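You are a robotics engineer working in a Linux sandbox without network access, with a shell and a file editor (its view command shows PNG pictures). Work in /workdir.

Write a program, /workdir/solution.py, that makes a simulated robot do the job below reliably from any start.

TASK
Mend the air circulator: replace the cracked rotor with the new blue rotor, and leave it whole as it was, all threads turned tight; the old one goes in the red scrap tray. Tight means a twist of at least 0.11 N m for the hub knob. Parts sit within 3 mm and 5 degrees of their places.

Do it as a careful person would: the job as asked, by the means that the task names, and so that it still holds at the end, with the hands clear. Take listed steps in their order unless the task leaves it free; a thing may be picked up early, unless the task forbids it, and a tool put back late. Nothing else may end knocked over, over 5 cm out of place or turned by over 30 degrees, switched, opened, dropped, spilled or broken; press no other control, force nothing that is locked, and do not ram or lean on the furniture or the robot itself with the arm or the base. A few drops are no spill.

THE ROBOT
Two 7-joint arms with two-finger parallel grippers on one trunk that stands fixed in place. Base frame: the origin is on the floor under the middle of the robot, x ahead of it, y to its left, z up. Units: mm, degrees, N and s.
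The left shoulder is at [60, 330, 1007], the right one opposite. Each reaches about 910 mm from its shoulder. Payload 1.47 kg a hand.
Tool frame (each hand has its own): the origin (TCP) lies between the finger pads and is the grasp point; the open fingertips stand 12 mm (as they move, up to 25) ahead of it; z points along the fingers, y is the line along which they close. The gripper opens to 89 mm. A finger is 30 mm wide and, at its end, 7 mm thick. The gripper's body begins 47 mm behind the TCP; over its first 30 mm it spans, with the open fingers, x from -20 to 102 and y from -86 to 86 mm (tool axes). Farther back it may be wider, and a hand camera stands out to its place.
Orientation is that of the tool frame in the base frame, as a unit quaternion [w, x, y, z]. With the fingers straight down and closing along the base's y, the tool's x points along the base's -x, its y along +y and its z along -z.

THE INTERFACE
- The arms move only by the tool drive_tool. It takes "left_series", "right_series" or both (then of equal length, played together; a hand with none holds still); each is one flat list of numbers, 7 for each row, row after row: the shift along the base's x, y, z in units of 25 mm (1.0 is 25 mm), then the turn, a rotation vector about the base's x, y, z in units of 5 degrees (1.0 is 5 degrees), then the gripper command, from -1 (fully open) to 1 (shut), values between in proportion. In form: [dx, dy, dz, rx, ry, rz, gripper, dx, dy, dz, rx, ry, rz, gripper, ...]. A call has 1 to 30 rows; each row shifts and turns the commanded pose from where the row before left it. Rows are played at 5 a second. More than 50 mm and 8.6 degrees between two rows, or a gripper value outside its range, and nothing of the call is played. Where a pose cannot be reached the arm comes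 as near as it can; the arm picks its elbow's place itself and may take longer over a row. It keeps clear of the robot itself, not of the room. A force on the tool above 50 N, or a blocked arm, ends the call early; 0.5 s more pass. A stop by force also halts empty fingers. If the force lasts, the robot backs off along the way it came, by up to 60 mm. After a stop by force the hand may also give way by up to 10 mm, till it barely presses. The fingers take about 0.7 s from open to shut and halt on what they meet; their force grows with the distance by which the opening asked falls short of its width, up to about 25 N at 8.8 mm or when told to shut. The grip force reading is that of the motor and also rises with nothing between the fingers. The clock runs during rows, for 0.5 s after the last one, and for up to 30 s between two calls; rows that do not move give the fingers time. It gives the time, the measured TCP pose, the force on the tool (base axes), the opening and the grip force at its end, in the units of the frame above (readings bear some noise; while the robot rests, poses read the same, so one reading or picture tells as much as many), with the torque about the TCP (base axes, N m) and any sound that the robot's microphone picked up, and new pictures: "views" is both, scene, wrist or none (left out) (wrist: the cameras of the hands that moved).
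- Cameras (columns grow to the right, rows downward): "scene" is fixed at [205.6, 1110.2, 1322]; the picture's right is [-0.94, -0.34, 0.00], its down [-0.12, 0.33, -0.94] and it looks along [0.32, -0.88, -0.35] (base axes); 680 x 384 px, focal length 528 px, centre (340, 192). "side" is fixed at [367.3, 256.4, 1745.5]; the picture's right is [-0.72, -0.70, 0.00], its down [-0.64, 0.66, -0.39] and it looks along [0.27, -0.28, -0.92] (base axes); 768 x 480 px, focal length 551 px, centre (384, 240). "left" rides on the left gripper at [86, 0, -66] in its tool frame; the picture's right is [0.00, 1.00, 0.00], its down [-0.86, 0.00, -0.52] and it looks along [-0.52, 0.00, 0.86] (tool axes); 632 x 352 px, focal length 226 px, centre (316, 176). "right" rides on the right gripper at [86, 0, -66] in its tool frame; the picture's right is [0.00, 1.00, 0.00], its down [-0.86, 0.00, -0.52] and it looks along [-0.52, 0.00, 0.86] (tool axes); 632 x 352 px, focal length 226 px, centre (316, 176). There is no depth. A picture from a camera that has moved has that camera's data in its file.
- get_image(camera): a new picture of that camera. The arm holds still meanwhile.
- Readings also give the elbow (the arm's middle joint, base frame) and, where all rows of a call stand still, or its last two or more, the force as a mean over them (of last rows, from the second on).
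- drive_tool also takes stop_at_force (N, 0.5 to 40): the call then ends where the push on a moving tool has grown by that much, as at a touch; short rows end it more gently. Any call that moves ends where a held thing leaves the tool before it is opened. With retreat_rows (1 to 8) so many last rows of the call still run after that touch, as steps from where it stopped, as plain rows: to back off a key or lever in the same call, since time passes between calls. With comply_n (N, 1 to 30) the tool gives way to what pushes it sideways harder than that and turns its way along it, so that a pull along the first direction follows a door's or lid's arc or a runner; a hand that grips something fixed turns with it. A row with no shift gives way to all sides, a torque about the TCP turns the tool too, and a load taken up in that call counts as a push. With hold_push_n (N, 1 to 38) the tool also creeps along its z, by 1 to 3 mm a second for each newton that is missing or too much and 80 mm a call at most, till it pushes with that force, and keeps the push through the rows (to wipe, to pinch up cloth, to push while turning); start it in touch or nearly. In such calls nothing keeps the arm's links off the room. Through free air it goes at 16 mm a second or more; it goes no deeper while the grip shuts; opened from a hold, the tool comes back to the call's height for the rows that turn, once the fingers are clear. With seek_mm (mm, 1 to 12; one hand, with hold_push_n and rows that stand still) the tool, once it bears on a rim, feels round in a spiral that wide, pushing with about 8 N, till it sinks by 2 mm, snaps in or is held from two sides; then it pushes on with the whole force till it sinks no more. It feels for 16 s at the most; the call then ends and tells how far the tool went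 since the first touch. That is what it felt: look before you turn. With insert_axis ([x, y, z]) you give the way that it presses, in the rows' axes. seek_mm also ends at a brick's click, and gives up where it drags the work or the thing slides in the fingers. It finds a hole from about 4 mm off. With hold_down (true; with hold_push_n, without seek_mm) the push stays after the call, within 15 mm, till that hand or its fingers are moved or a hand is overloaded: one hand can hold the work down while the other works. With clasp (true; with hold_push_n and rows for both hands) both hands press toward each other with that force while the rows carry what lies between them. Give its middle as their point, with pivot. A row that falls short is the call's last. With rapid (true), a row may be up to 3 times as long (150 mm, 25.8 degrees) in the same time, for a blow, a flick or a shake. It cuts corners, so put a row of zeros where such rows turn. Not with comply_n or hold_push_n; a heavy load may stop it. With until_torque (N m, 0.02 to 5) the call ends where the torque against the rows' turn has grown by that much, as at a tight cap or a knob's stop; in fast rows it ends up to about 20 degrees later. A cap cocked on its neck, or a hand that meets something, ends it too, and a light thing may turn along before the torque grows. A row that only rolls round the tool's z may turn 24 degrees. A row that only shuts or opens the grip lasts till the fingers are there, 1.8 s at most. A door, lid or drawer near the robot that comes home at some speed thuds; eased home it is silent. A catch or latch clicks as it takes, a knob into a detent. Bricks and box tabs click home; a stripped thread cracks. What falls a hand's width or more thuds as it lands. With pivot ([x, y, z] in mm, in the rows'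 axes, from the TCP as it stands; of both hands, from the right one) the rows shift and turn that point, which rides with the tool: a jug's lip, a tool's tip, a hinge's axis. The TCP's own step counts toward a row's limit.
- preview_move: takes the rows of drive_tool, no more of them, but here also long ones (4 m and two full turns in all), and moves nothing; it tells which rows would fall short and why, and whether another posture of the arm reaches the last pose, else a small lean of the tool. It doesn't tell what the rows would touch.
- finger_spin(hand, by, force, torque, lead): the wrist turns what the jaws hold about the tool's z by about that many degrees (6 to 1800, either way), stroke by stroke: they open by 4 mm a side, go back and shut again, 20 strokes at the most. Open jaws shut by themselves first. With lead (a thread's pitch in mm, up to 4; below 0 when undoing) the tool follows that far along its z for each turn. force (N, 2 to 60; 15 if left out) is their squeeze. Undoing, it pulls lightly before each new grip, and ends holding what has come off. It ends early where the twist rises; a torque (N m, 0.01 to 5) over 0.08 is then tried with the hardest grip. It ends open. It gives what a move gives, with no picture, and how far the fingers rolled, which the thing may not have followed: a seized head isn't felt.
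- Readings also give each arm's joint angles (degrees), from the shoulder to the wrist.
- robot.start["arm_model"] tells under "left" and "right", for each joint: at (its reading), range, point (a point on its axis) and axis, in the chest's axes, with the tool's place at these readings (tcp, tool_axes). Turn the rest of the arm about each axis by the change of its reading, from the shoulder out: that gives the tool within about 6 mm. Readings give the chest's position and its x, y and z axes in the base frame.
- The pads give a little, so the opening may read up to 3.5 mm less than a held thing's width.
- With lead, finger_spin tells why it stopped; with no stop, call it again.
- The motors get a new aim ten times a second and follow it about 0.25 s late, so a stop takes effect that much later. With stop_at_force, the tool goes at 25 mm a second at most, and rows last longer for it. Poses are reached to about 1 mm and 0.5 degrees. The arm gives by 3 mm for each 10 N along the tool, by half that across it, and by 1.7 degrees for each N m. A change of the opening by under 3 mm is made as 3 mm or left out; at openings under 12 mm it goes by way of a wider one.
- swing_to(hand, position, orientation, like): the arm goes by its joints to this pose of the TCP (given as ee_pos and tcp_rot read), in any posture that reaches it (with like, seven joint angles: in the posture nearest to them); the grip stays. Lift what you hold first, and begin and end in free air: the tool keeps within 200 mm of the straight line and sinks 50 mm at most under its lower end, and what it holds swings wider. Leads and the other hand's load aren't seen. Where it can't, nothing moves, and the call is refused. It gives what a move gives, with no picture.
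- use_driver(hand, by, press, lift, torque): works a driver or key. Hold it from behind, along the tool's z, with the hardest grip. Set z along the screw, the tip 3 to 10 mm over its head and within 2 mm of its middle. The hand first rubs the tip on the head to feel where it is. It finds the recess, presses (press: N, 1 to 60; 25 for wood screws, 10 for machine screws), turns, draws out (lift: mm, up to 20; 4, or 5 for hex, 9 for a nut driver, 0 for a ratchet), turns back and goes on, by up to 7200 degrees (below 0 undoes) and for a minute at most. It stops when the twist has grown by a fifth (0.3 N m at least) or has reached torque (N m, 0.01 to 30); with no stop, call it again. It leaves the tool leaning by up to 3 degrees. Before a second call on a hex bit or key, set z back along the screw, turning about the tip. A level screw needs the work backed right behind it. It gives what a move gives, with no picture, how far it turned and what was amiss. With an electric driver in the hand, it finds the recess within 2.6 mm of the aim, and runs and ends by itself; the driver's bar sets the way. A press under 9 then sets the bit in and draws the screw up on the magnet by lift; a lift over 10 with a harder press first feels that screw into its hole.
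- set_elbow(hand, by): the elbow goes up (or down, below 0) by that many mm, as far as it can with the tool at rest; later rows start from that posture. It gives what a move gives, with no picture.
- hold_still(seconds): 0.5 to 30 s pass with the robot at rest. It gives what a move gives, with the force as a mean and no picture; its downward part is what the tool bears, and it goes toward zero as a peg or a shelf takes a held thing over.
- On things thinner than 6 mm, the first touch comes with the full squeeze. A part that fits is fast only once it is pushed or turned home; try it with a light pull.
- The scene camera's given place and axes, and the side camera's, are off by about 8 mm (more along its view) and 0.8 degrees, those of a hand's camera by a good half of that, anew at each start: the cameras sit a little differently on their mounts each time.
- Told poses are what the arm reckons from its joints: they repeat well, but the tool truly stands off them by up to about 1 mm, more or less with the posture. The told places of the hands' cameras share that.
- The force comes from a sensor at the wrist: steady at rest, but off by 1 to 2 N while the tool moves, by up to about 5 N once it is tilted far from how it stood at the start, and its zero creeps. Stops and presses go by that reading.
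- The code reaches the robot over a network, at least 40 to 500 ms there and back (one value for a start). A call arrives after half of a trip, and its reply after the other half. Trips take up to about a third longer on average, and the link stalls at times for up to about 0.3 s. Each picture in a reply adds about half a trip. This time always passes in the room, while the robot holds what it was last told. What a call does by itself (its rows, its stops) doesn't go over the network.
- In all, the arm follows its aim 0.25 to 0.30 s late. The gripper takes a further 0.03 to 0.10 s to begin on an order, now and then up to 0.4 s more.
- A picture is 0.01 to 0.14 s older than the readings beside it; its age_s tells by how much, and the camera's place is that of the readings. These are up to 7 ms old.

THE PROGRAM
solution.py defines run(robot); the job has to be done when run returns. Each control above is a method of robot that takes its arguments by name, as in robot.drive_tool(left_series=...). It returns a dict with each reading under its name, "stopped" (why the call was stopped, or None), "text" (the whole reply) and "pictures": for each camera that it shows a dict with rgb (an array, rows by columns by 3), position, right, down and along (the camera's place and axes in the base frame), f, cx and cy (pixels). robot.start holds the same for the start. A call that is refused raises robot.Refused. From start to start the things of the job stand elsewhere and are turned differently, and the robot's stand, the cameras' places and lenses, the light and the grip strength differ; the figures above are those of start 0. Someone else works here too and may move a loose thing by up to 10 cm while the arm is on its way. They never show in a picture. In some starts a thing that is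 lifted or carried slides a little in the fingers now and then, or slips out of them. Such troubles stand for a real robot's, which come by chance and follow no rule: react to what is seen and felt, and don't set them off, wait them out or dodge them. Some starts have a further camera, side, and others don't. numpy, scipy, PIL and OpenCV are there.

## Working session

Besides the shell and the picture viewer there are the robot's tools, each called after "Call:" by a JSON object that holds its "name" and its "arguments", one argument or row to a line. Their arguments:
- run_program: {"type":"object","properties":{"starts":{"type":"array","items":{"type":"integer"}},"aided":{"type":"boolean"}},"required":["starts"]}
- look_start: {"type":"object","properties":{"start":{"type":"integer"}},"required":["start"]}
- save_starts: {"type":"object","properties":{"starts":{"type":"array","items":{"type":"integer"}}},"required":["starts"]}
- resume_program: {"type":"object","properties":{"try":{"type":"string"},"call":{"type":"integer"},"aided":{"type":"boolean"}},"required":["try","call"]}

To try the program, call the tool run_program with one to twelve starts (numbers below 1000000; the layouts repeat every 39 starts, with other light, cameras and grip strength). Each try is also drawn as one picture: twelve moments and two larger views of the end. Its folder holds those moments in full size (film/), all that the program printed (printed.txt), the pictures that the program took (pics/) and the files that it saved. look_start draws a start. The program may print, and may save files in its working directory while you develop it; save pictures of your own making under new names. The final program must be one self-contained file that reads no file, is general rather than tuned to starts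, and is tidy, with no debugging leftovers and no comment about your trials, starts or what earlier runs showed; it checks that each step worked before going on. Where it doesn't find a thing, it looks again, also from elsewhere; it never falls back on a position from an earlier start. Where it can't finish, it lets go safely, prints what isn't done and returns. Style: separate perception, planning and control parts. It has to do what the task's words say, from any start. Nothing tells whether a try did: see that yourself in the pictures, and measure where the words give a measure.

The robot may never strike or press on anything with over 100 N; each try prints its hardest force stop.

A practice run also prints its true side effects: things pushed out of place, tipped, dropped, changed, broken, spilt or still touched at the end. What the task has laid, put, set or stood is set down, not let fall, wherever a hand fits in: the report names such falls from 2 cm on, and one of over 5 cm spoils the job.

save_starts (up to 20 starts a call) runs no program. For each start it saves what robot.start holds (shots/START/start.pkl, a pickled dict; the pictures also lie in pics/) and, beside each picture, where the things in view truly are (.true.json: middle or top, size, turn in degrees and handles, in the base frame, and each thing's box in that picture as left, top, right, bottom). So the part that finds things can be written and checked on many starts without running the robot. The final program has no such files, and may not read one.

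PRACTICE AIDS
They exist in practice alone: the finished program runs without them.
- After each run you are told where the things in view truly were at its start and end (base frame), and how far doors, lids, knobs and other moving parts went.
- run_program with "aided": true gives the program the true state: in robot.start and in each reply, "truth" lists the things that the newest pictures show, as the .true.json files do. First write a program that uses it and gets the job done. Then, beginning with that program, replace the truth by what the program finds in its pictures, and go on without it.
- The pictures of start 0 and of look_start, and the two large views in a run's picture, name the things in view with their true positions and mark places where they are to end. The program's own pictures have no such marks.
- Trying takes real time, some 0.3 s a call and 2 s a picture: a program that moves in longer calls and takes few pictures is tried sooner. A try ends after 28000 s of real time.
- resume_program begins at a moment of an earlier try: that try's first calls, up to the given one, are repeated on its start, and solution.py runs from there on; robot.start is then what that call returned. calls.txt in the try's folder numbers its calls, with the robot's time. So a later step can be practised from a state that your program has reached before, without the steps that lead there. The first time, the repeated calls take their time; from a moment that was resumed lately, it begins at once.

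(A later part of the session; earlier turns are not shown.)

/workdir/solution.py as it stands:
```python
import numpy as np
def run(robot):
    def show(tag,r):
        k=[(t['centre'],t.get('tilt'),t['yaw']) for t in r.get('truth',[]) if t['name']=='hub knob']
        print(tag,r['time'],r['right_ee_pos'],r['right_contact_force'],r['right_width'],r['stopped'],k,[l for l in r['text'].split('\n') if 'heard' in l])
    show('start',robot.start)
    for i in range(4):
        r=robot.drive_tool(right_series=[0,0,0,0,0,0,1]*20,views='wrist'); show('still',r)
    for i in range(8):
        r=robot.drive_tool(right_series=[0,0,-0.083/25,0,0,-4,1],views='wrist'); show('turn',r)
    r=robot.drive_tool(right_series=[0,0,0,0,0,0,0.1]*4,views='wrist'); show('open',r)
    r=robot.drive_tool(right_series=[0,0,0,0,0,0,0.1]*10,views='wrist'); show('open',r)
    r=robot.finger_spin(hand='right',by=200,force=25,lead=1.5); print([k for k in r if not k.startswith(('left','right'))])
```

View /workdir/dev/m1.png

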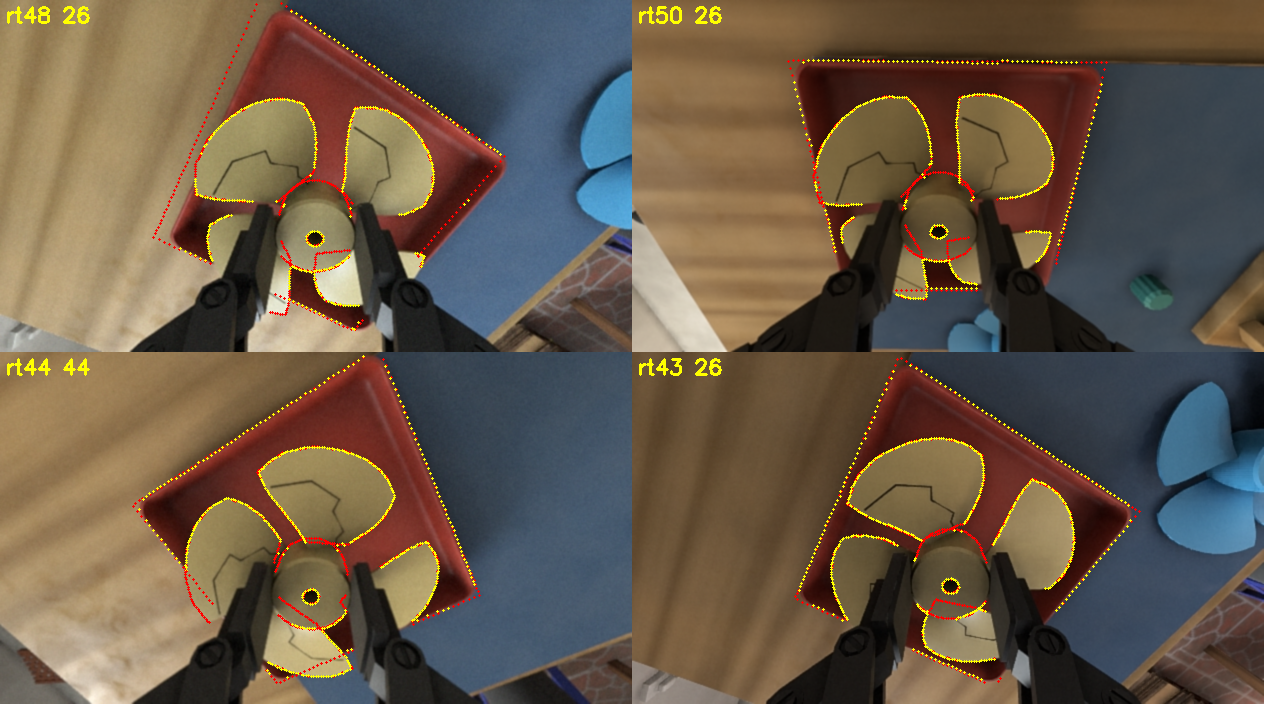

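```bash
cd /workdir; wc -l dev/src/*; cat dev/build.sh; cat dev/src/a_base.py
```

```text
  211 dev/src/a_base.py
  413 dev/src/b_see.py
  484 dev/src/c_plan.py
  165 dev/src/d_ctrl.py
  345 dev/src/e_skill.py
  364 dev/src/f_job.py
 1982 total
cd /workdir; cat dev/src/[a-z]_*.py "$@" > solution.py
"""Mend the air circulator: swap its cracked rotor for the new blue one.

The pegs are parked in the wooden sockets, guard and knob on the job board. The
cracked rotor goes to the scrap tray, and everything is put together again.
All places come from the pictures of the hand cameras.

Parts of this file: dimensions, geometry, perception, planning, control, the job.
Units are mm, degrees, N and s; places are in the robot's base frame.
"""
import itertools
from collections import namedtuple

import cv2
import numpy as np
from scipy import ndimage
from scipy.optimize import least_squares, linear_sum_assignment
from scipy.spatial import cKDTree
from scipy.spatial.transform import Rotation

# ======================================================================================
# Dimensions of the parts. Heights on the circulator count from the top of the board.
# ======================================================================================

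BOARD_HALF = (165.0, 430.0)
TRAY_HALF, TRAY_FLOOR, TRAY_HEIGHT = 90.0, 4.0, 32.0
SOCKET_RADIUS, SOCKET_HEIGHT, SOCKET_SPACING = 11.0, 15.0, 50.0
PEG_RADIUS, PEG_HEAD, PEG_SHANK, SHANK_RADIUS, PEG_CATCH = 9.3, 18.0, 14.5, 2.6, 4.0
KNOB_RADIUS, KNOB_HEIGHT, THREAD_PITCH, THREAD_LENGTH = 13.5, 22.0, 1.5, 8.0
HUB_RADIUS, HUB_HEIGHT, BORE_RADIUS, ROTOR_RADIUS = 21.0, 30.0, 4.1, 72.0
RIM_RADIUS, RIM_HEIGHT = 90.0, 5.5
LUG_CIRCLE, LUG_RADIUS = 104.0, 12.0
BOSS_RADIUS, BOSS_FOOT, GUARD_HEIGHT = 22.9, 40.8, 55.8
ROTOR_SEAT, GUARD_SEAT, PEG_SEAT, KNOB_SEAT, SHAFT_TOP = 90.0, 108.0, 113.5, 120.0, 131.0

# How a part is held: its width between the pads, the opening to come with, and how high
# over its foot the fingertips go. `period` is the turn after which it looks the same.
Part = namedtuple("Part", "radius height width opening tips period")
PARTS = {"guard": Part(LUG_CIRCLE + LUG_RADIUS, GUARD_HEIGHT, 46.0, 62.0, 45.0, 120),
         "rotor": Part(ROTOR_RADIUS, HUB_HEIGHT, 41.5, 58.0, 21.0, 90),
         "knob": Part(KNOB_RADIUS, KNOB_HEIGHT, 27.3, 44.0, 5.0, None),
         "peg": Part(PEG_RADIUS, PEG_HEAD, 18.9, 31.0, 4.5, None)}
PEGS = ("first peg", "second peg", "third peg")


def kind_of(name):
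    return name.split()[-1]


class Trouble(Exception):
    """A step did not work out; it may be tried again."""


class Slipped(Trouble):
    """The held thing has left the fingers."""


# ======================================================================================
# Geometry
# ======================================================================================

ORIGIN, UP = np.zeros(3), np.array([0.0, 0.0, 1.0])


def vec(*numbers):
    return np.array(numbers, float)


def norm(v):
    return np.linalg.norm(v, axis=-1)


def bearing(angle):
    """The level unit vector at this angle from the base's x."""
    return vec(np.cos(np.radians(angle)), np.sin(np.radians(angle)), 0.0)


def angle_of(v):
    return float(np.degrees(np.arctan2(v[1], v[0])))


def wrap(angle, about=0.0, period=360.0):
    return about + (angle - about + period / 2) % period - period / 2


def rotation(vector):
    return Rotation.from_rotvec(np.radians(vector)).as_matrix()


def rotation_vector(matrix):
    return np.degrees(Rotation.from_matrix(matrix).as_rotvec())


def turned(angle):
    return rotation(angle * UP)


def ring(centre, radius, count):
    a = np.arange(count) * 2 * np.pi / count
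    return centre + radius * np.stack([np.cos(a), np.sin(a), 0 * a], axis=1)


class Frame(namedtuple("Frame", "p axes")):
    """A place with its axes. That of a part lies in the middle of its foot, z up."""

    @property
    def yaw(self):
        return angle_of(self.axes[:2, 0] + self.axes[:2, 1] @ [[0, -1], [1, 0]])

    @property
    def tilt(self):
        return float(np.degrees(np.arccos(np.clip(self.axes[2, 2], -1, 1))))

    def point(self, local):
        return self.p + np.asarray(local, float) @ self.axes.T

    def local(self, point):
        return (np.asarray(point, float) - self.p) @ self.axes

    def carry(self, local):
        """The frame that stands at `local` in this one."""
        return Frame(self.point(local.p), self.axes @ local.axes)

    def relate(self, other):
        """Where `other` stands in this frame."""
        return Frame(self.local(other.p), self.axes.T @ other.axes)

    def nudged(self, change, about=None):
        """Shifted by change[:3] and turned by change[3:], along and about the axes of the
        frame `about`, or else the base's axes at its own origin."""
        about = about or Frame(self.p, np.eye(3))
        return about.carry(Frame(change[:3], rotation(change[3:]))).carry(about.relate(self))


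def upright(p, yaw=0.0):
    return Frame(np.asarray(p, float), turned(yaw))


class Pose(namedtuple("Pose", "p heading pitch")):
    """A tool pose with a level closing line. The camera stands out toward `heading`,
    and the fingers lean that way by `pitch`."""

    @classmethod
    def nearest(cls, frame):
        heading = angle_of(frame.axes[:, 1]) + 90
        z = frame.axes[:, 2]
        return cls(frame.p, heading, angle_of([-z[2], z @ bearing(heading)]))

    @property
    def axes(self):
        ahead, pitch = bearing(self.heading), np.radians(self.pitch)
        x = np.cos(pitch) * ahead + np.sin(pitch) * UP
        z = np.sin(pitch) * ahead - np.cos(pitch) * UP
        return np.stack([x, vec(ahead[1], -ahead[0], 0), z], axis=1)

    @property
    def frame(self):
        return Frame(self.p, self.axes)

    def shifted(self, by):
        return self._replace(p=self.p + by)

    def raised(self, by):
        return self.shifted(by * UP)

    def at_height(self, z):
        return self.raised(z - self.p[2])

    def toward(self, other, share):
        return Pose(*(a + (b - a) * share for a, b in zip(self, other)))


def lying(name, point, heading):
    """The frame of a part that lies on the board at `point`, its foot toward `heading`."""
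    return Frame(point + PARTS[kind_of(name)].radius * UP, Pose(point, heading, 90.0).axes * [1, -1, -1])


def foot_heading(frame):
    return angle_of(-frame.axes[:, 2])


LUGS = [LUG_CIRCLE * bearing(120 * k) for k in range(3)]
OPEN, CAMERA_AT, CAMERA_LEAN = 89.0, vec(86, 0, -66), 31.0
CORNERS = np.array(list(itertools.product((False, True), repeat=3)))


def fingertip(opening):
    """How far the fingertips stand ahead of the TCP."""
    return float(np.sqrt(55.0 ** 2 - (opening / 2 - 9.0) ** 2) - 30.0)


def hand_boxes(opening):
    """The hand as boxes in tool axes: low corners, high corners, and the gap each wants.
    The fingers and their links come first."""
    half, tip = opening / 2, fingertip(opening)
    boxes = []
    for wide, outer, back, front, gap in ((15, half + 7, tip - 8, tip, 1.2),
                                          (15, half + 14, tip - 42, tip - 8, 1.2),
                                          (13, half + 22, -47, tip - 42, 4),
                                          (13, half + 36, -47, tip - 51, 4),
                                          (8, 53 + 0.84 * half, -80, tip - 62, 5)):
        boxes.append((-wide, half, back, wide, outer, front, gap))
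        boxes.append((-wide, -outer, back, wide, -half, front, gap))
    boxes += [(-23, -52, -80, 31, 52, -47, 7), (-37, -52, -300, 37, 52, -80, 8),
              (-56, -19, -122, -30, 19, -77, 7), (37, -10, -130, 80, 10, -85, 8),
              (75, -22, -100, 103, 22, -62, 8), (75, -22, -100, 112, 22, -76, 8)]
    boxes = np.array(boxes, float)
    return boxes[:, :3], boxes[:, 3:6], boxes[:, 6]


def box_corners(low, high):
    return np.where(CORNERS, high[:, None], low[:, None])
```

```bash
cd /workdir; cat dev/src/b_see.py
```

```text
# ======================================================================================
# Perception: pictures and colours
# ======================================================================================

BOARD_TINT = vec(0.19, 0.16)   # log(G / R) and log(B / G) of the board in white light


def ramp(value, zero, one):
    return np.clip((value - zero) / (one - zero), 0, 1)


# How much a pixel is of each colour, from log(G / R), log(B / G) and the log of its
# brightness against the board.
COLOURS = {
    "board": lambda a, b, v: ramp(b, -0.12, 0.04) * ramp(a, 0.55, 0.4) * ramp(a, -0.3, -0.1),
    "teal": lambda a, b, v: ramp(a, 0.15, 0.42) * ramp(b, 0.13, 0.03),
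    "blue": lambda a, b, v: np.maximum(ramp(a, 0.28, 0.48) * ramp(b, 0.04, 0.12) * ramp(v, -0.1, 0.2),
                                       ramp(v, 0.5, 0.8) * ramp(b, 0.0, 0.05)),
    "tan": lambda a, b, v: ramp(b, -0.12, -0.3) * ramp(a, -0.3, -0.2),
    "wood": lambda a, b, v: ramp(b, -0.1, -0.3) * ramp(a, -0.7, -0.55),
    "red": lambda a, b, v: ramp(a, -0.35, -0.6) * ramp(b, -0.35, -0.25),
    "white": lambda a, b, v: ramp(v, 0.25, 0.65) * ramp(abs(b + 0.05), 0.25, 0.15)
    * ramp(abs(a), 0.3, 0.18),
    "black": lambda a, b, v: ramp(a + b, 0.27, 0.1) * ramp(a + b, -0.55, -0.35) * ramp(v, 0.55, 0.3),
    "shiny teal": lambda a, b, v: ramp(a - b, 0.12, 0.42) * ramp(a, 0.05, 0.15),
}


class Camera:
    """What is known about a hand camera: how it sits on its mount, and its colour cast."""

    def __init__(self):
        self.mount = np.zeros(6)
        self.cast = np.zeros(2)
        self.calibrated = False


class View:
    """A picture of a hand camera."""

    def __init__(self, picture, camera, tool, opening):
        self.camera, self.tool = camera, tool
        self.rgb = cv2.GaussianBlur(picture["rgb"].astype(np.float32), (0, 0), 0.6)
        self.logs = np.log(self.rgb + 2)
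        axes = np.array([picture[name] for name in ("right", "down", "along")]).T
        self.told = Frame(np.array(picture["position"], float),
                          Rotation.from_matrix(axes).as_matrix())
        self.focal, self.centre = picture["f"], vec(picture["cx"], picture["cy"]) - 0.5
        self.maps = {}
        self.clear = np.ones(self.rgb.shape[:2], np.float32)
        self.clear[:3] = self.clear[-20:] = self.clear[:, :3] = self.clear[:, -3:] = 0
        for corners in box_corners(*hand_boxes(opening)[:2])[:10]:
            self.cover(tool.point(corners))

    def cover(self, points):
        """Leave out the part of the picture that a thing with these points hides."""
        hull = cv2.convexHull(self.project(points).astype(np.float32))
        hull = np.clip(hull, -2000, 2000).astype(np.int32)
        cv2.fillConvexPoly(self.clear, hull, 0)
        cv2.polylines(self.clear, [hull], True, 0, 5)

    def eye(self, mount=None):
        mount = self.camera.mount if mount is None else mount
        return self.told.carry(Frame(mount[:3], rotation(mount[3:])))

    def project(self, points, mount=None):
        local = self.eye(mount).local(points)
        return self.centre + self.focal * local[..., :2] / np.maximum(local[..., 2:], 1.0)

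    def hit(self, pixel, height):
        """The point at this height that is seen at this pixel."""
        eye = self.eye()
        ray = eye.axes @ np.append((pixel - self.centre) / self.focal, 1)
        return eye.p + ray * (height - eye.p[2]) / ray[2]

    def tints(self):
        return np.diff(self.logs, axis=2) - self.camera.cast.astype(np.float32)

    def colour(self, name):
        if "logs" not in self.maps:
            tints, green = self.tints(), self.logs[..., 1]
            board = green[(norm(tints - BOARD_TINT) < 0.13) & (self.clear > 0)]
            usual = np.log(78.0)
            level = np.clip(np.median(board), usual - 0.5, usual + 0.5) if board.size > 3000 else usual
            self.maps["logs"] = tints[..., 0], tints[..., 1], green - level
        if name not in self.maps:
            self.maps[name] = COLOURS[name](*self.maps["logs"]).astype(np.float32)
        return self.maps[name]

    def balance(self, board):
        """Take the camera's colour cast from how the board looks in this picture."""
        grid = np.mgrid[-150:151:15, -420:421:15, 0:1].reshape(3, -1).T
        pixels = self.project(board.point(grid))[None]
        tints = sample(np.diff(self.logs, axis=2), pixels)[sample(self.clear, pixels) > 0.99]
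        bluer = tints[tints.sum(axis=1) > np.percentile(tints.sum(axis=1), 25)]
        self.camera.cast = np.median(bluer, axis=0) - BOARD_TINT
        self.maps.clear()


def sample(image, pixels):
    """The image at a 2-D array of pixels; 0 outside of it."""
    pixels = np.clip(pixels, -9, 9999).astype(np.float32)
    return cv2.remap(image, pixels[..., 0], pixels[..., 1], cv2.INTER_LINEAR)


# ======================================================================================
# Perception: the outlines of things
# ======================================================================================

# A convex piece of a thing. Its outline is an edge with `inside` on its inner side and,
# if given, `outside` on its outer side.
Piece = namedtuple("Piece", "points inside outside", defaults=(None,))
Edges = namedtuple("Edges", "view points normals pixels tried")


def round_piece(centre, profile, inside, outside=None):
    rings = [ring(centre + z * UP, r, 96 if r > 40 else 40) for r, z in profile]
    return Piece(np.vstack(rings), inside, outside)


def placed(pieces, frame):
    return [piece._replace(points=frame.point(piece.points)) for piece in pieces]


BLADE = np.array([(24.8, -12.6, 3.9), (38.4, -21.3, 4.2), (49.0, -25.0, 4.5), (60.6, -24.7, 5.0),
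                  (68.0, -15.9, 6.7), (71.9, -3.4, 8.8), (71.8, 10.6, 10.9), (67.7, 26.1, 13.4),
                  (59.3, 38.9, 15.9), (46.3, 46.9, 18.0), (38.9, 38.7, 18.0), (22.6, 12.1, 19.1)])


def rotor_pieces(colour):
    return ([round_piece(ORIGIN, [(HUB_RADIUS, 0), (HUB_RADIUS, HUB_HEIGHT - 1.4)], colour),
             round_piece(ORIGIN, [(BORE_RADIUS, HUB_HEIGHT)], None, colour)]
            + [Piece(BLADE @ turned(90 * k).T, colour) for k in range(4)])


PIECES = {
    "board": [Piece(np.array([(x * BOARD_HALF[0], y * BOARD_HALF[1], 0)
                              for x in (-1, 1) for y in (-1, 1)]), "board", "wood")],
    "tray": [Piece(box_corners(vec(-TRAY_HALF, -TRAY_HALF, 0)[None],
                               vec(TRAY_HALF, TRAY_HALF, TRAY_HEIGHT)[None])[0], "red")],
    "socket": [round_piece(ORIGIN, [(SOCKET_RADIUS, 0), (SOCKET_RADIUS, SOCKET_HEIGHT)], "wood")],
    "sockets": [round_piece(vec(0, SOCKET_SPACING * k, 0), [(SOCKET_RADIUS, 0), (SOCKET_RADIUS, SOCKET_HEIGHT)], "wood")
                for k in (-1, 0, 1)],
    "guard": [round_piece(ORIGIN, [(BOSS_RADIUS, BOSS_FOOT), (BOSS_RADIUS, GUARD_HEIGHT)], "teal"),
              round_piece(ORIGIN, [(RIM_RADIUS, 0), (RIM_RADIUS, RIM_HEIGHT)], "teal")]
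    + [round_piece(lug, [(LUG_RADIUS, 0), (LUG_RADIUS, RIM_HEIGHT)], "teal") for lug in LUGS],
    "motor": [round_piece(ORIGIN, [(RIM_RADIUS, 102), (RIM_RADIUS, GUARD_SEAT)], "white")]
    + [round_piece(lug, [(LUG_RADIUS, 96), (LUG_RADIUS, GUARD_SEAT)], "white") for lug in LUGS],
    "peg": [round_piece(ORIGIN, [(PEG_RADIUS, -0.5), (PEG_RADIUS, PEG_HEAD - 0.2)], "black"),
            round_piece(ORIGIN, [(SHANK_RADIUS, -PEG_SHANK), (SHANK_RADIUS, 0)], "black")],
    "knob": [round_piece(ORIGIN, [(KNOB_RADIUS, 0), (KNOB_RADIUS, 18.5), (11, KNOB_HEIGHT)], "shiny teal")],
    "new rotor": rotor_pieces("blue"),
    "old rotor": rotor_pieces("tan"),
}


def pieces_of(name):
    return PIECES.get(name) or PIECES[kind_of(name)]


def fan_pieces(fitted):
    """What shows best of the circulator with these parts on it."""
    if "guard" not in fitted:
        return PIECES["motor"]
    return placed(PIECES["guard"], fitted["guard"]) + [
        piece for name in PEGS if name in fitted for piece in placed(PIECES["peg"][:1], fitted[name])]


def outline(view, piece, frame):
    """Points along a piece's outline: on the thing, in the picture, and the outward normals."""
    pixels = view.project(frame.point(piece.points))
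    order = cv2.convexHull(np.clip(pixels, -1e4, 1e4).astype(np.float32), returnPoints=False)[:, 0]
    order = np.append(order, order[0])
    sides = np.diff(pixels[order], axis=0)
    way = np.append(0, np.cumsum(norm(sides)))
    along = np.linspace(0, way[-1], int(np.clip(way[-1] / 2.5, 16, 200)), endpoint=False)
    side = np.clip(np.searchsorted(way, along, "right") - 1, 0, len(sides) - 1)
    points = np.stack([np.interp(along, way, piece.points[order, k]) for k in range(3)], axis=1)
    normals = sides[side] @ [[0, -1], [1, 0]] / (norm(sides[side])[:, None] + 1e-9)
    pixels = view.project(frame.point(points))
    seen = sample(view.clear, pixels[None])[0] > 0.99
    return points[seen], pixels[seen], normals[seen]


def edge_likeness(view, piece, inner, outer):
    """How well the colours at the inner and outer pixels suit this piece's edge."""
    if piece.inside is None:
        darker = sample(view.logs[..., 1], outer) - sample(view.logs[..., 1], inner)
        return sample(view.colour(piece.outside), outer) * ramp(darker, 0.15, 0.5)
    inside = view.colour(piece.inside)
    outside = (sample(view.colour(piece.outside), outer) if piece.outside
               else 1 - sample(inside, outer))
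    return sample(inside, inner) * outside * sample(view.clear, outer)


def best_shift(view, pieces, frame, reach):
    """The shift in the picture, up to `reach` pixels, at which the outlines suit it best."""
    steps = np.arange(-reach, reach + 0.1, 1.0 if reach < 8 else 1.5)
    shifts = np.stack(np.meshgrid(steps, steps), axis=-1).reshape(-1, 1, 2)
    score = -0.001 * norm(shifts[:, 0])
    for piece in pieces:
        _, pixels, normals = outline(view, piece, frame)
        if len(pixels):
            inner, outer = pixels - 1.5 * normals, pixels + 1.5 * normals
            likeness = edge_likeness(view, piece, inner + shifts, outer + shifts)
            score = score + likeness.sum(axis=1) / np.sqrt(len(pixels))
    return score.max(), shifts[score.argmax(), 0]


def find_edges(view, pieces, frame, span, shift=0.0):
    """Where the picture shows the outlines, within `span` pixels of where they should be."""
    steps = np.arange(-span - 2, span + 2.01, 0.25)
    found, tried = [(np.zeros((0, 3)), np.zeros((0, 2)), np.zeros((0, 2)))], 0
    for piece in pieces:
        points, pixels, normals = outline(view, piece, frame)
        if not len(points):
            continue
        across = (pixels + shift)[:, None] + steps[:, None] * normals[:, None]
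        colours = sample(view.rgb, across)
        slope = norm(colours[:, 11:-5] - colours[:, 5:-11])
        likeness = edge_likeness(view, piece, across[:, 1:-15], across[:, 15:-1])
        peak = (slope[:, 1:-1] >= slope[:, :-2]) & (slope[:, 1:-1] > slope[:, 2:])
        strength = peak * slope[:, 1:-1] * likeness[:, 1:-1] * (likeness[:, 1:-1] > 0.2)
        rows, best = np.arange(len(points)), strength.argmax(axis=1) + 1
        before, at, after = (slope[rows, best + k] for k in (-1, 0, 1))
        offset = steps[best + 8] + 0.125 * (before - after) / np.minimum(before - 2 * at + after, -1e-6)
        good = strength.max(axis=1) > 1 + 0.045 * colours.mean(axis=(1, 2))
        found.append((points[good], normals[good], (pixels + shift + offset[:, None] * normals)[good]))
        tried += len(points)
    return Edges(view, *(np.vstack(part) for part in zip(*found)), tried)


def misfit(edges, frame, mount=None):
    """How many pixels each edge lies off the outline of a thing at `frame`."""
    off = edges.pixels - edges.view.project(frame.point(edges.points), mount)
    return (off * edges.normals).sum(axis=1)


def tamed(misses, scale):
    """Misfits as residuals in which stray edges count little."""
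    return np.sign(misses) * scale * np.sqrt(np.log1p((misses / scale) ** 2)) / 0.6


# ======================================================================================
# Perception: fitting and finding things
# ======================================================================================

# `share` is the part of the visible outline that the picture bears out, `count` the
# number of such edge points.
Fit = namedtuple("Fit", "frame share count")
RESTING = vec(20, 20, 0.6, 0.02, 0.02, 10)
NARROWING = ((3.5, 1.5), (2.0, 0.7), (1.5, 0.4))


def fit(view, pieces, guess, reach=4.0, spread=RESTING, about=None):
    """Fit a thing's outlines to a picture. It may be `reach` mm from the guess; `spread`
    tells how freely it shifts along and turns about each axis of `about`."""
    distance = norm(guess.point(pieces[0].points.mean(axis=0)) - view.eye().p)
    _, shift = best_shift(view, pieces, guess, min(reach * view.focal / distance, 24))
    change = np.zeros(6)
    for span, scale in NARROWING:
        edges = find_edges(view, pieces, guess.nudged(change, about), span, shift)
        change = least_squares(
            lambda c: np.append(tamed(misfit(edges, guess.nudged(c, about)), scale), c / spread),
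            change, max_nfev=15).x
        shift = 0.0
    frame = guess.nudged(change, about)
    count = int((abs(misfit(edges, frame)) < 0.8).sum())
    return Fit(frame, count / max(edges.tried, 1), count)


def sound(found, share=0.33):
    """Whether the picture bears a fit out."""
    return found.share > share and found.count >= 10


def fit_any(view, pieces, guesses, reach):
    """Fit a thing that is near one of these guesses."""
    distance = norm(guesses[0].point(pieces[0].points.mean(axis=0)) - view.eye().p)
    pixels = min(reach * view.focal / distance, 10)
    return fit(view, pieces, max(guesses, key=lambda g: best_shift(view, pieces, g, pixels)[0]), reach)


def fit_held(view, name, held):
    """Fit a part that sits in the hand about as `held` says."""
    pinch = view.tool.carry(Frame(vec(0, 0, 18), np.eye(3)))
    spread = vec(2, 0.4, 0.4, 0.3, 1.5, 5) if PARTS[kind_of(name)].period else vec(1, 0.2, 0.4, 0.02, 0.5, 0.02)
    return fit(view, pieces_of(name), view.tool.carry(held), 4, spread, pinch)


def plan_map(view, image, frame, half, step):
    """The image laid on the plane of `frame`, and the points of that plane."""
    grid = np.mgrid[-half[0]:half[0] + 1:step, -half[1]:half[1] + 1:step, 0:1]
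    points = frame.point(np.moveaxis(grid[..., 0], 0, -1))
    pixels = view.project(points)
    return sample(image * view.clear, pixels), sample(view.clear, pixels), points


# For a rough search: colour, height, the radii between which it shows, and those of a
# ring that is free of it.
BLOBS = {
    "guard": ("teal", 52, (0, 19), (29, 37)),
    "motor": ("white", 106, (82, 89), (94, 101)),
    "knob": ("teal", 14, (0, 11), (21, 27)),
    "new rotor": ("blue", 14, (0, 66), (78, 88)),
    "old rotor": ("tan", 14, (0, 66), (78, 88)),
    "peg": ("black", 9, (0, 8), (20, 26)),
    "socket": ("wood", 10, (0, 9), (17, 22)),
    "tray": ("red", 16, (0, 80), (135, 150)),
}


def blobs(view, kind, area, half, count=3):
    """The likeliest places of a thing that stands on the plane of `area`."""
    colour, height, inner, outer = BLOBS[kind]
    step = 2 if outer[1] < 110 else 4
    area = area._replace(p=area.p + height * UP)
    image, _, points = plan_map(view, view.colour(colour), area, np.add(half, outer[1]), step)
    radius = norm(np.moveaxis(np.mgrid[-outer[1]:outer[1] + 1:step, -outer[1]:outer[1] + 1:step], 0, -1))
    plus, minus = (((low <= radius) & (radius <= high)).astype(np.float32) for low, high in (inner, outer))
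    score = cv2.filter2D(image, -1, plus / plus.sum() - minus / minus.sum())
    score[(abs(area.local(points)[..., :2]) > half).any(axis=-1)] = 0
    peaks = np.argwhere((score == ndimage.maximum_filter(score, 21)) & (score > 0.2))
    peaks = sorted(map(tuple, peaks), key=lambda peak: -score[peak])[:count]
    return [points[peak] - height * UP for peak in peaks]


def find_fan(view, fitted, board, yaw):
    """The circulator anywhere on the board, its turn counted nearest to `yaw`."""
    kind, height = ("guard", GUARD_SEAT) if "guard" in fitted else ("motor", 0.0)
    return [fit_any(view, fan_pieces(fitted),
                    [upright(spot - height * UP, yaw + turn) for turn in range(-60, 60, 4)], 6)
            for spot in blobs(view, kind, board._replace(p=board.p + height * UP), BOARD_HALF)]


def find_loose(view, name, board, yaw):
    """A loose thing anywhere on the board, its turn counted nearest to `yaw`."""
    fits = []
    for spot in blobs(view, name if name in BLOBS else kind_of(name), board, np.add(BOARD_HALF, 20)):
        if name in PEGS:
            guesses = [lying(name, spot + 8 * bearing(turn), turn) for turn in range(0, 360, 15)]
        else:
            period = 90 if name == "tray" else PARTS[kind_of(name)].period or 1
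            guesses = [upright(spot, yaw + turn) for turn in np.arange(-period / 2, period / 2, 5)]
        fits.append(fit_any(view, pieces_of(name), guesses, 6))
    return fits


def find_sockets(views, board):
    """The middle of the row of three peg sockets along the board's edge; or None."""
    spots = [fit(view, PIECES["socket"], upright(spot)) for view in views
             for spot in blobs(view, "socket", board, np.subtract(BOARD_HALF, 14), 6)]
    spots = np.array([spot.frame.p for spot in spots if spot.share > 0.6]).reshape(-1, 3)
    step = SOCKET_SPACING * board.axes[:, 1]
    for middle in spots:
        if all(norm(spots - middle - k * step).min() < 8 for k in (-1, 1)):
            return upright(middle, board.yaw)
    return None


def find_board(views):
    """The job board, as the large blue oblong on the table; None if there is none."""
    step, best = 8, (0.0, None)
    grid = abs(np.moveaxis(np.mgrid[-200:201:step, -464:465:step], 0, -1)) - BOARD_HALF
    beyond = grid.max(axis=-1)
    plus, minus = ((low < beyond) & (beyond < high) for low, high in ((-45, -6), (6, 30)))
    for height, yaw in itertools.product(range(660, 841, 12), range(-12, 13, 3)):
        area = upright(vec(560, 0, height), yaw)
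        maps = [plan_map(view, view.logs[..., 2] - view.logs[..., 0], area, (520, 760), step)
                for view in views]
        blue, seen = (sum(m[k] for m in maps) for k in (0, 1))
        means = []
        for band in (plus, minus):
            band = band.astype(np.float32) / band.sum()
            means.append(cv2.filter2D(blue, -1, band, borderType=cv2.BORDER_CONSTANT)
                         / np.maximum(cv2.filter2D(seen, -1, band, borderType=cv2.BORDER_CONSTANT),
                                      0.6 * len(views)))
        score = means[0] - means[1]
        peak = np.unravel_index(score.argmax(), score.shape)
        if score[peak] > max(best[0], 0.3):
            best = score[peak], upright(maps[0][2][peak], yaw)
    return best[1]


def calibrate(camera, sightings, things, height_spread):
    """Adjust a camera's mount and the frames of resting things to several pictures.
    `things` are (pieces, frame) pairs, `sightings` (view, index of a thing) pairs.
    Gives the frames and, for each sighting, the share of its outline that fits."""
    views = list({id(view): view for view, _ in sightings}.values())
    spread = np.concatenate([[5, 5, 5, 0.6, 0.6, 0.6, height_spread], np.tile([20, 20, 10], len(things)),
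                             np.full(3 * len(views), 0.25)])
    state = np.append(camera.mount, np.zeros(len(spread) - 6))

    def frame_in(state, view, index):
        x, y, yaw = state[7 + 3 * index:][:3]
        sway = 0 if view is None else state[7 + 3 * (len(things) + views.index(view)):][:3]
        return things[index][1].nudged(np.append(vec(x, y, state[6]) + sway, yaw * UP))

    def misses(state):
        return [misfit(e, frame_in(state, *s), state[:6]) for e, s in zip(edges, sightings)]

    for reach, (span, scale) in zip((13, 4, 0, 0), NARROWING[:1] + NARROWING):
        edges = []
        for view, index in sightings:
            pieces, frame = things[index][0], frame_in(state, view, index)
            edges.append(find_edges(view, pieces, frame, span, best_shift(view, pieces, frame, reach)[1]))
        state = least_squares(lambda s: np.append(tamed(np.concatenate(misses(s)), scale), s / spread),
                              state, x_scale=spread, max_nfev=12).x
        camera.mount = state[:6]
    shares = [(abs(miss) < 0.8).sum() / max(e.tried, 1) for miss, e in zip(misses(state), edges)]
    return [frame_in(state, None, index) for index in range(len(things))], shares
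```

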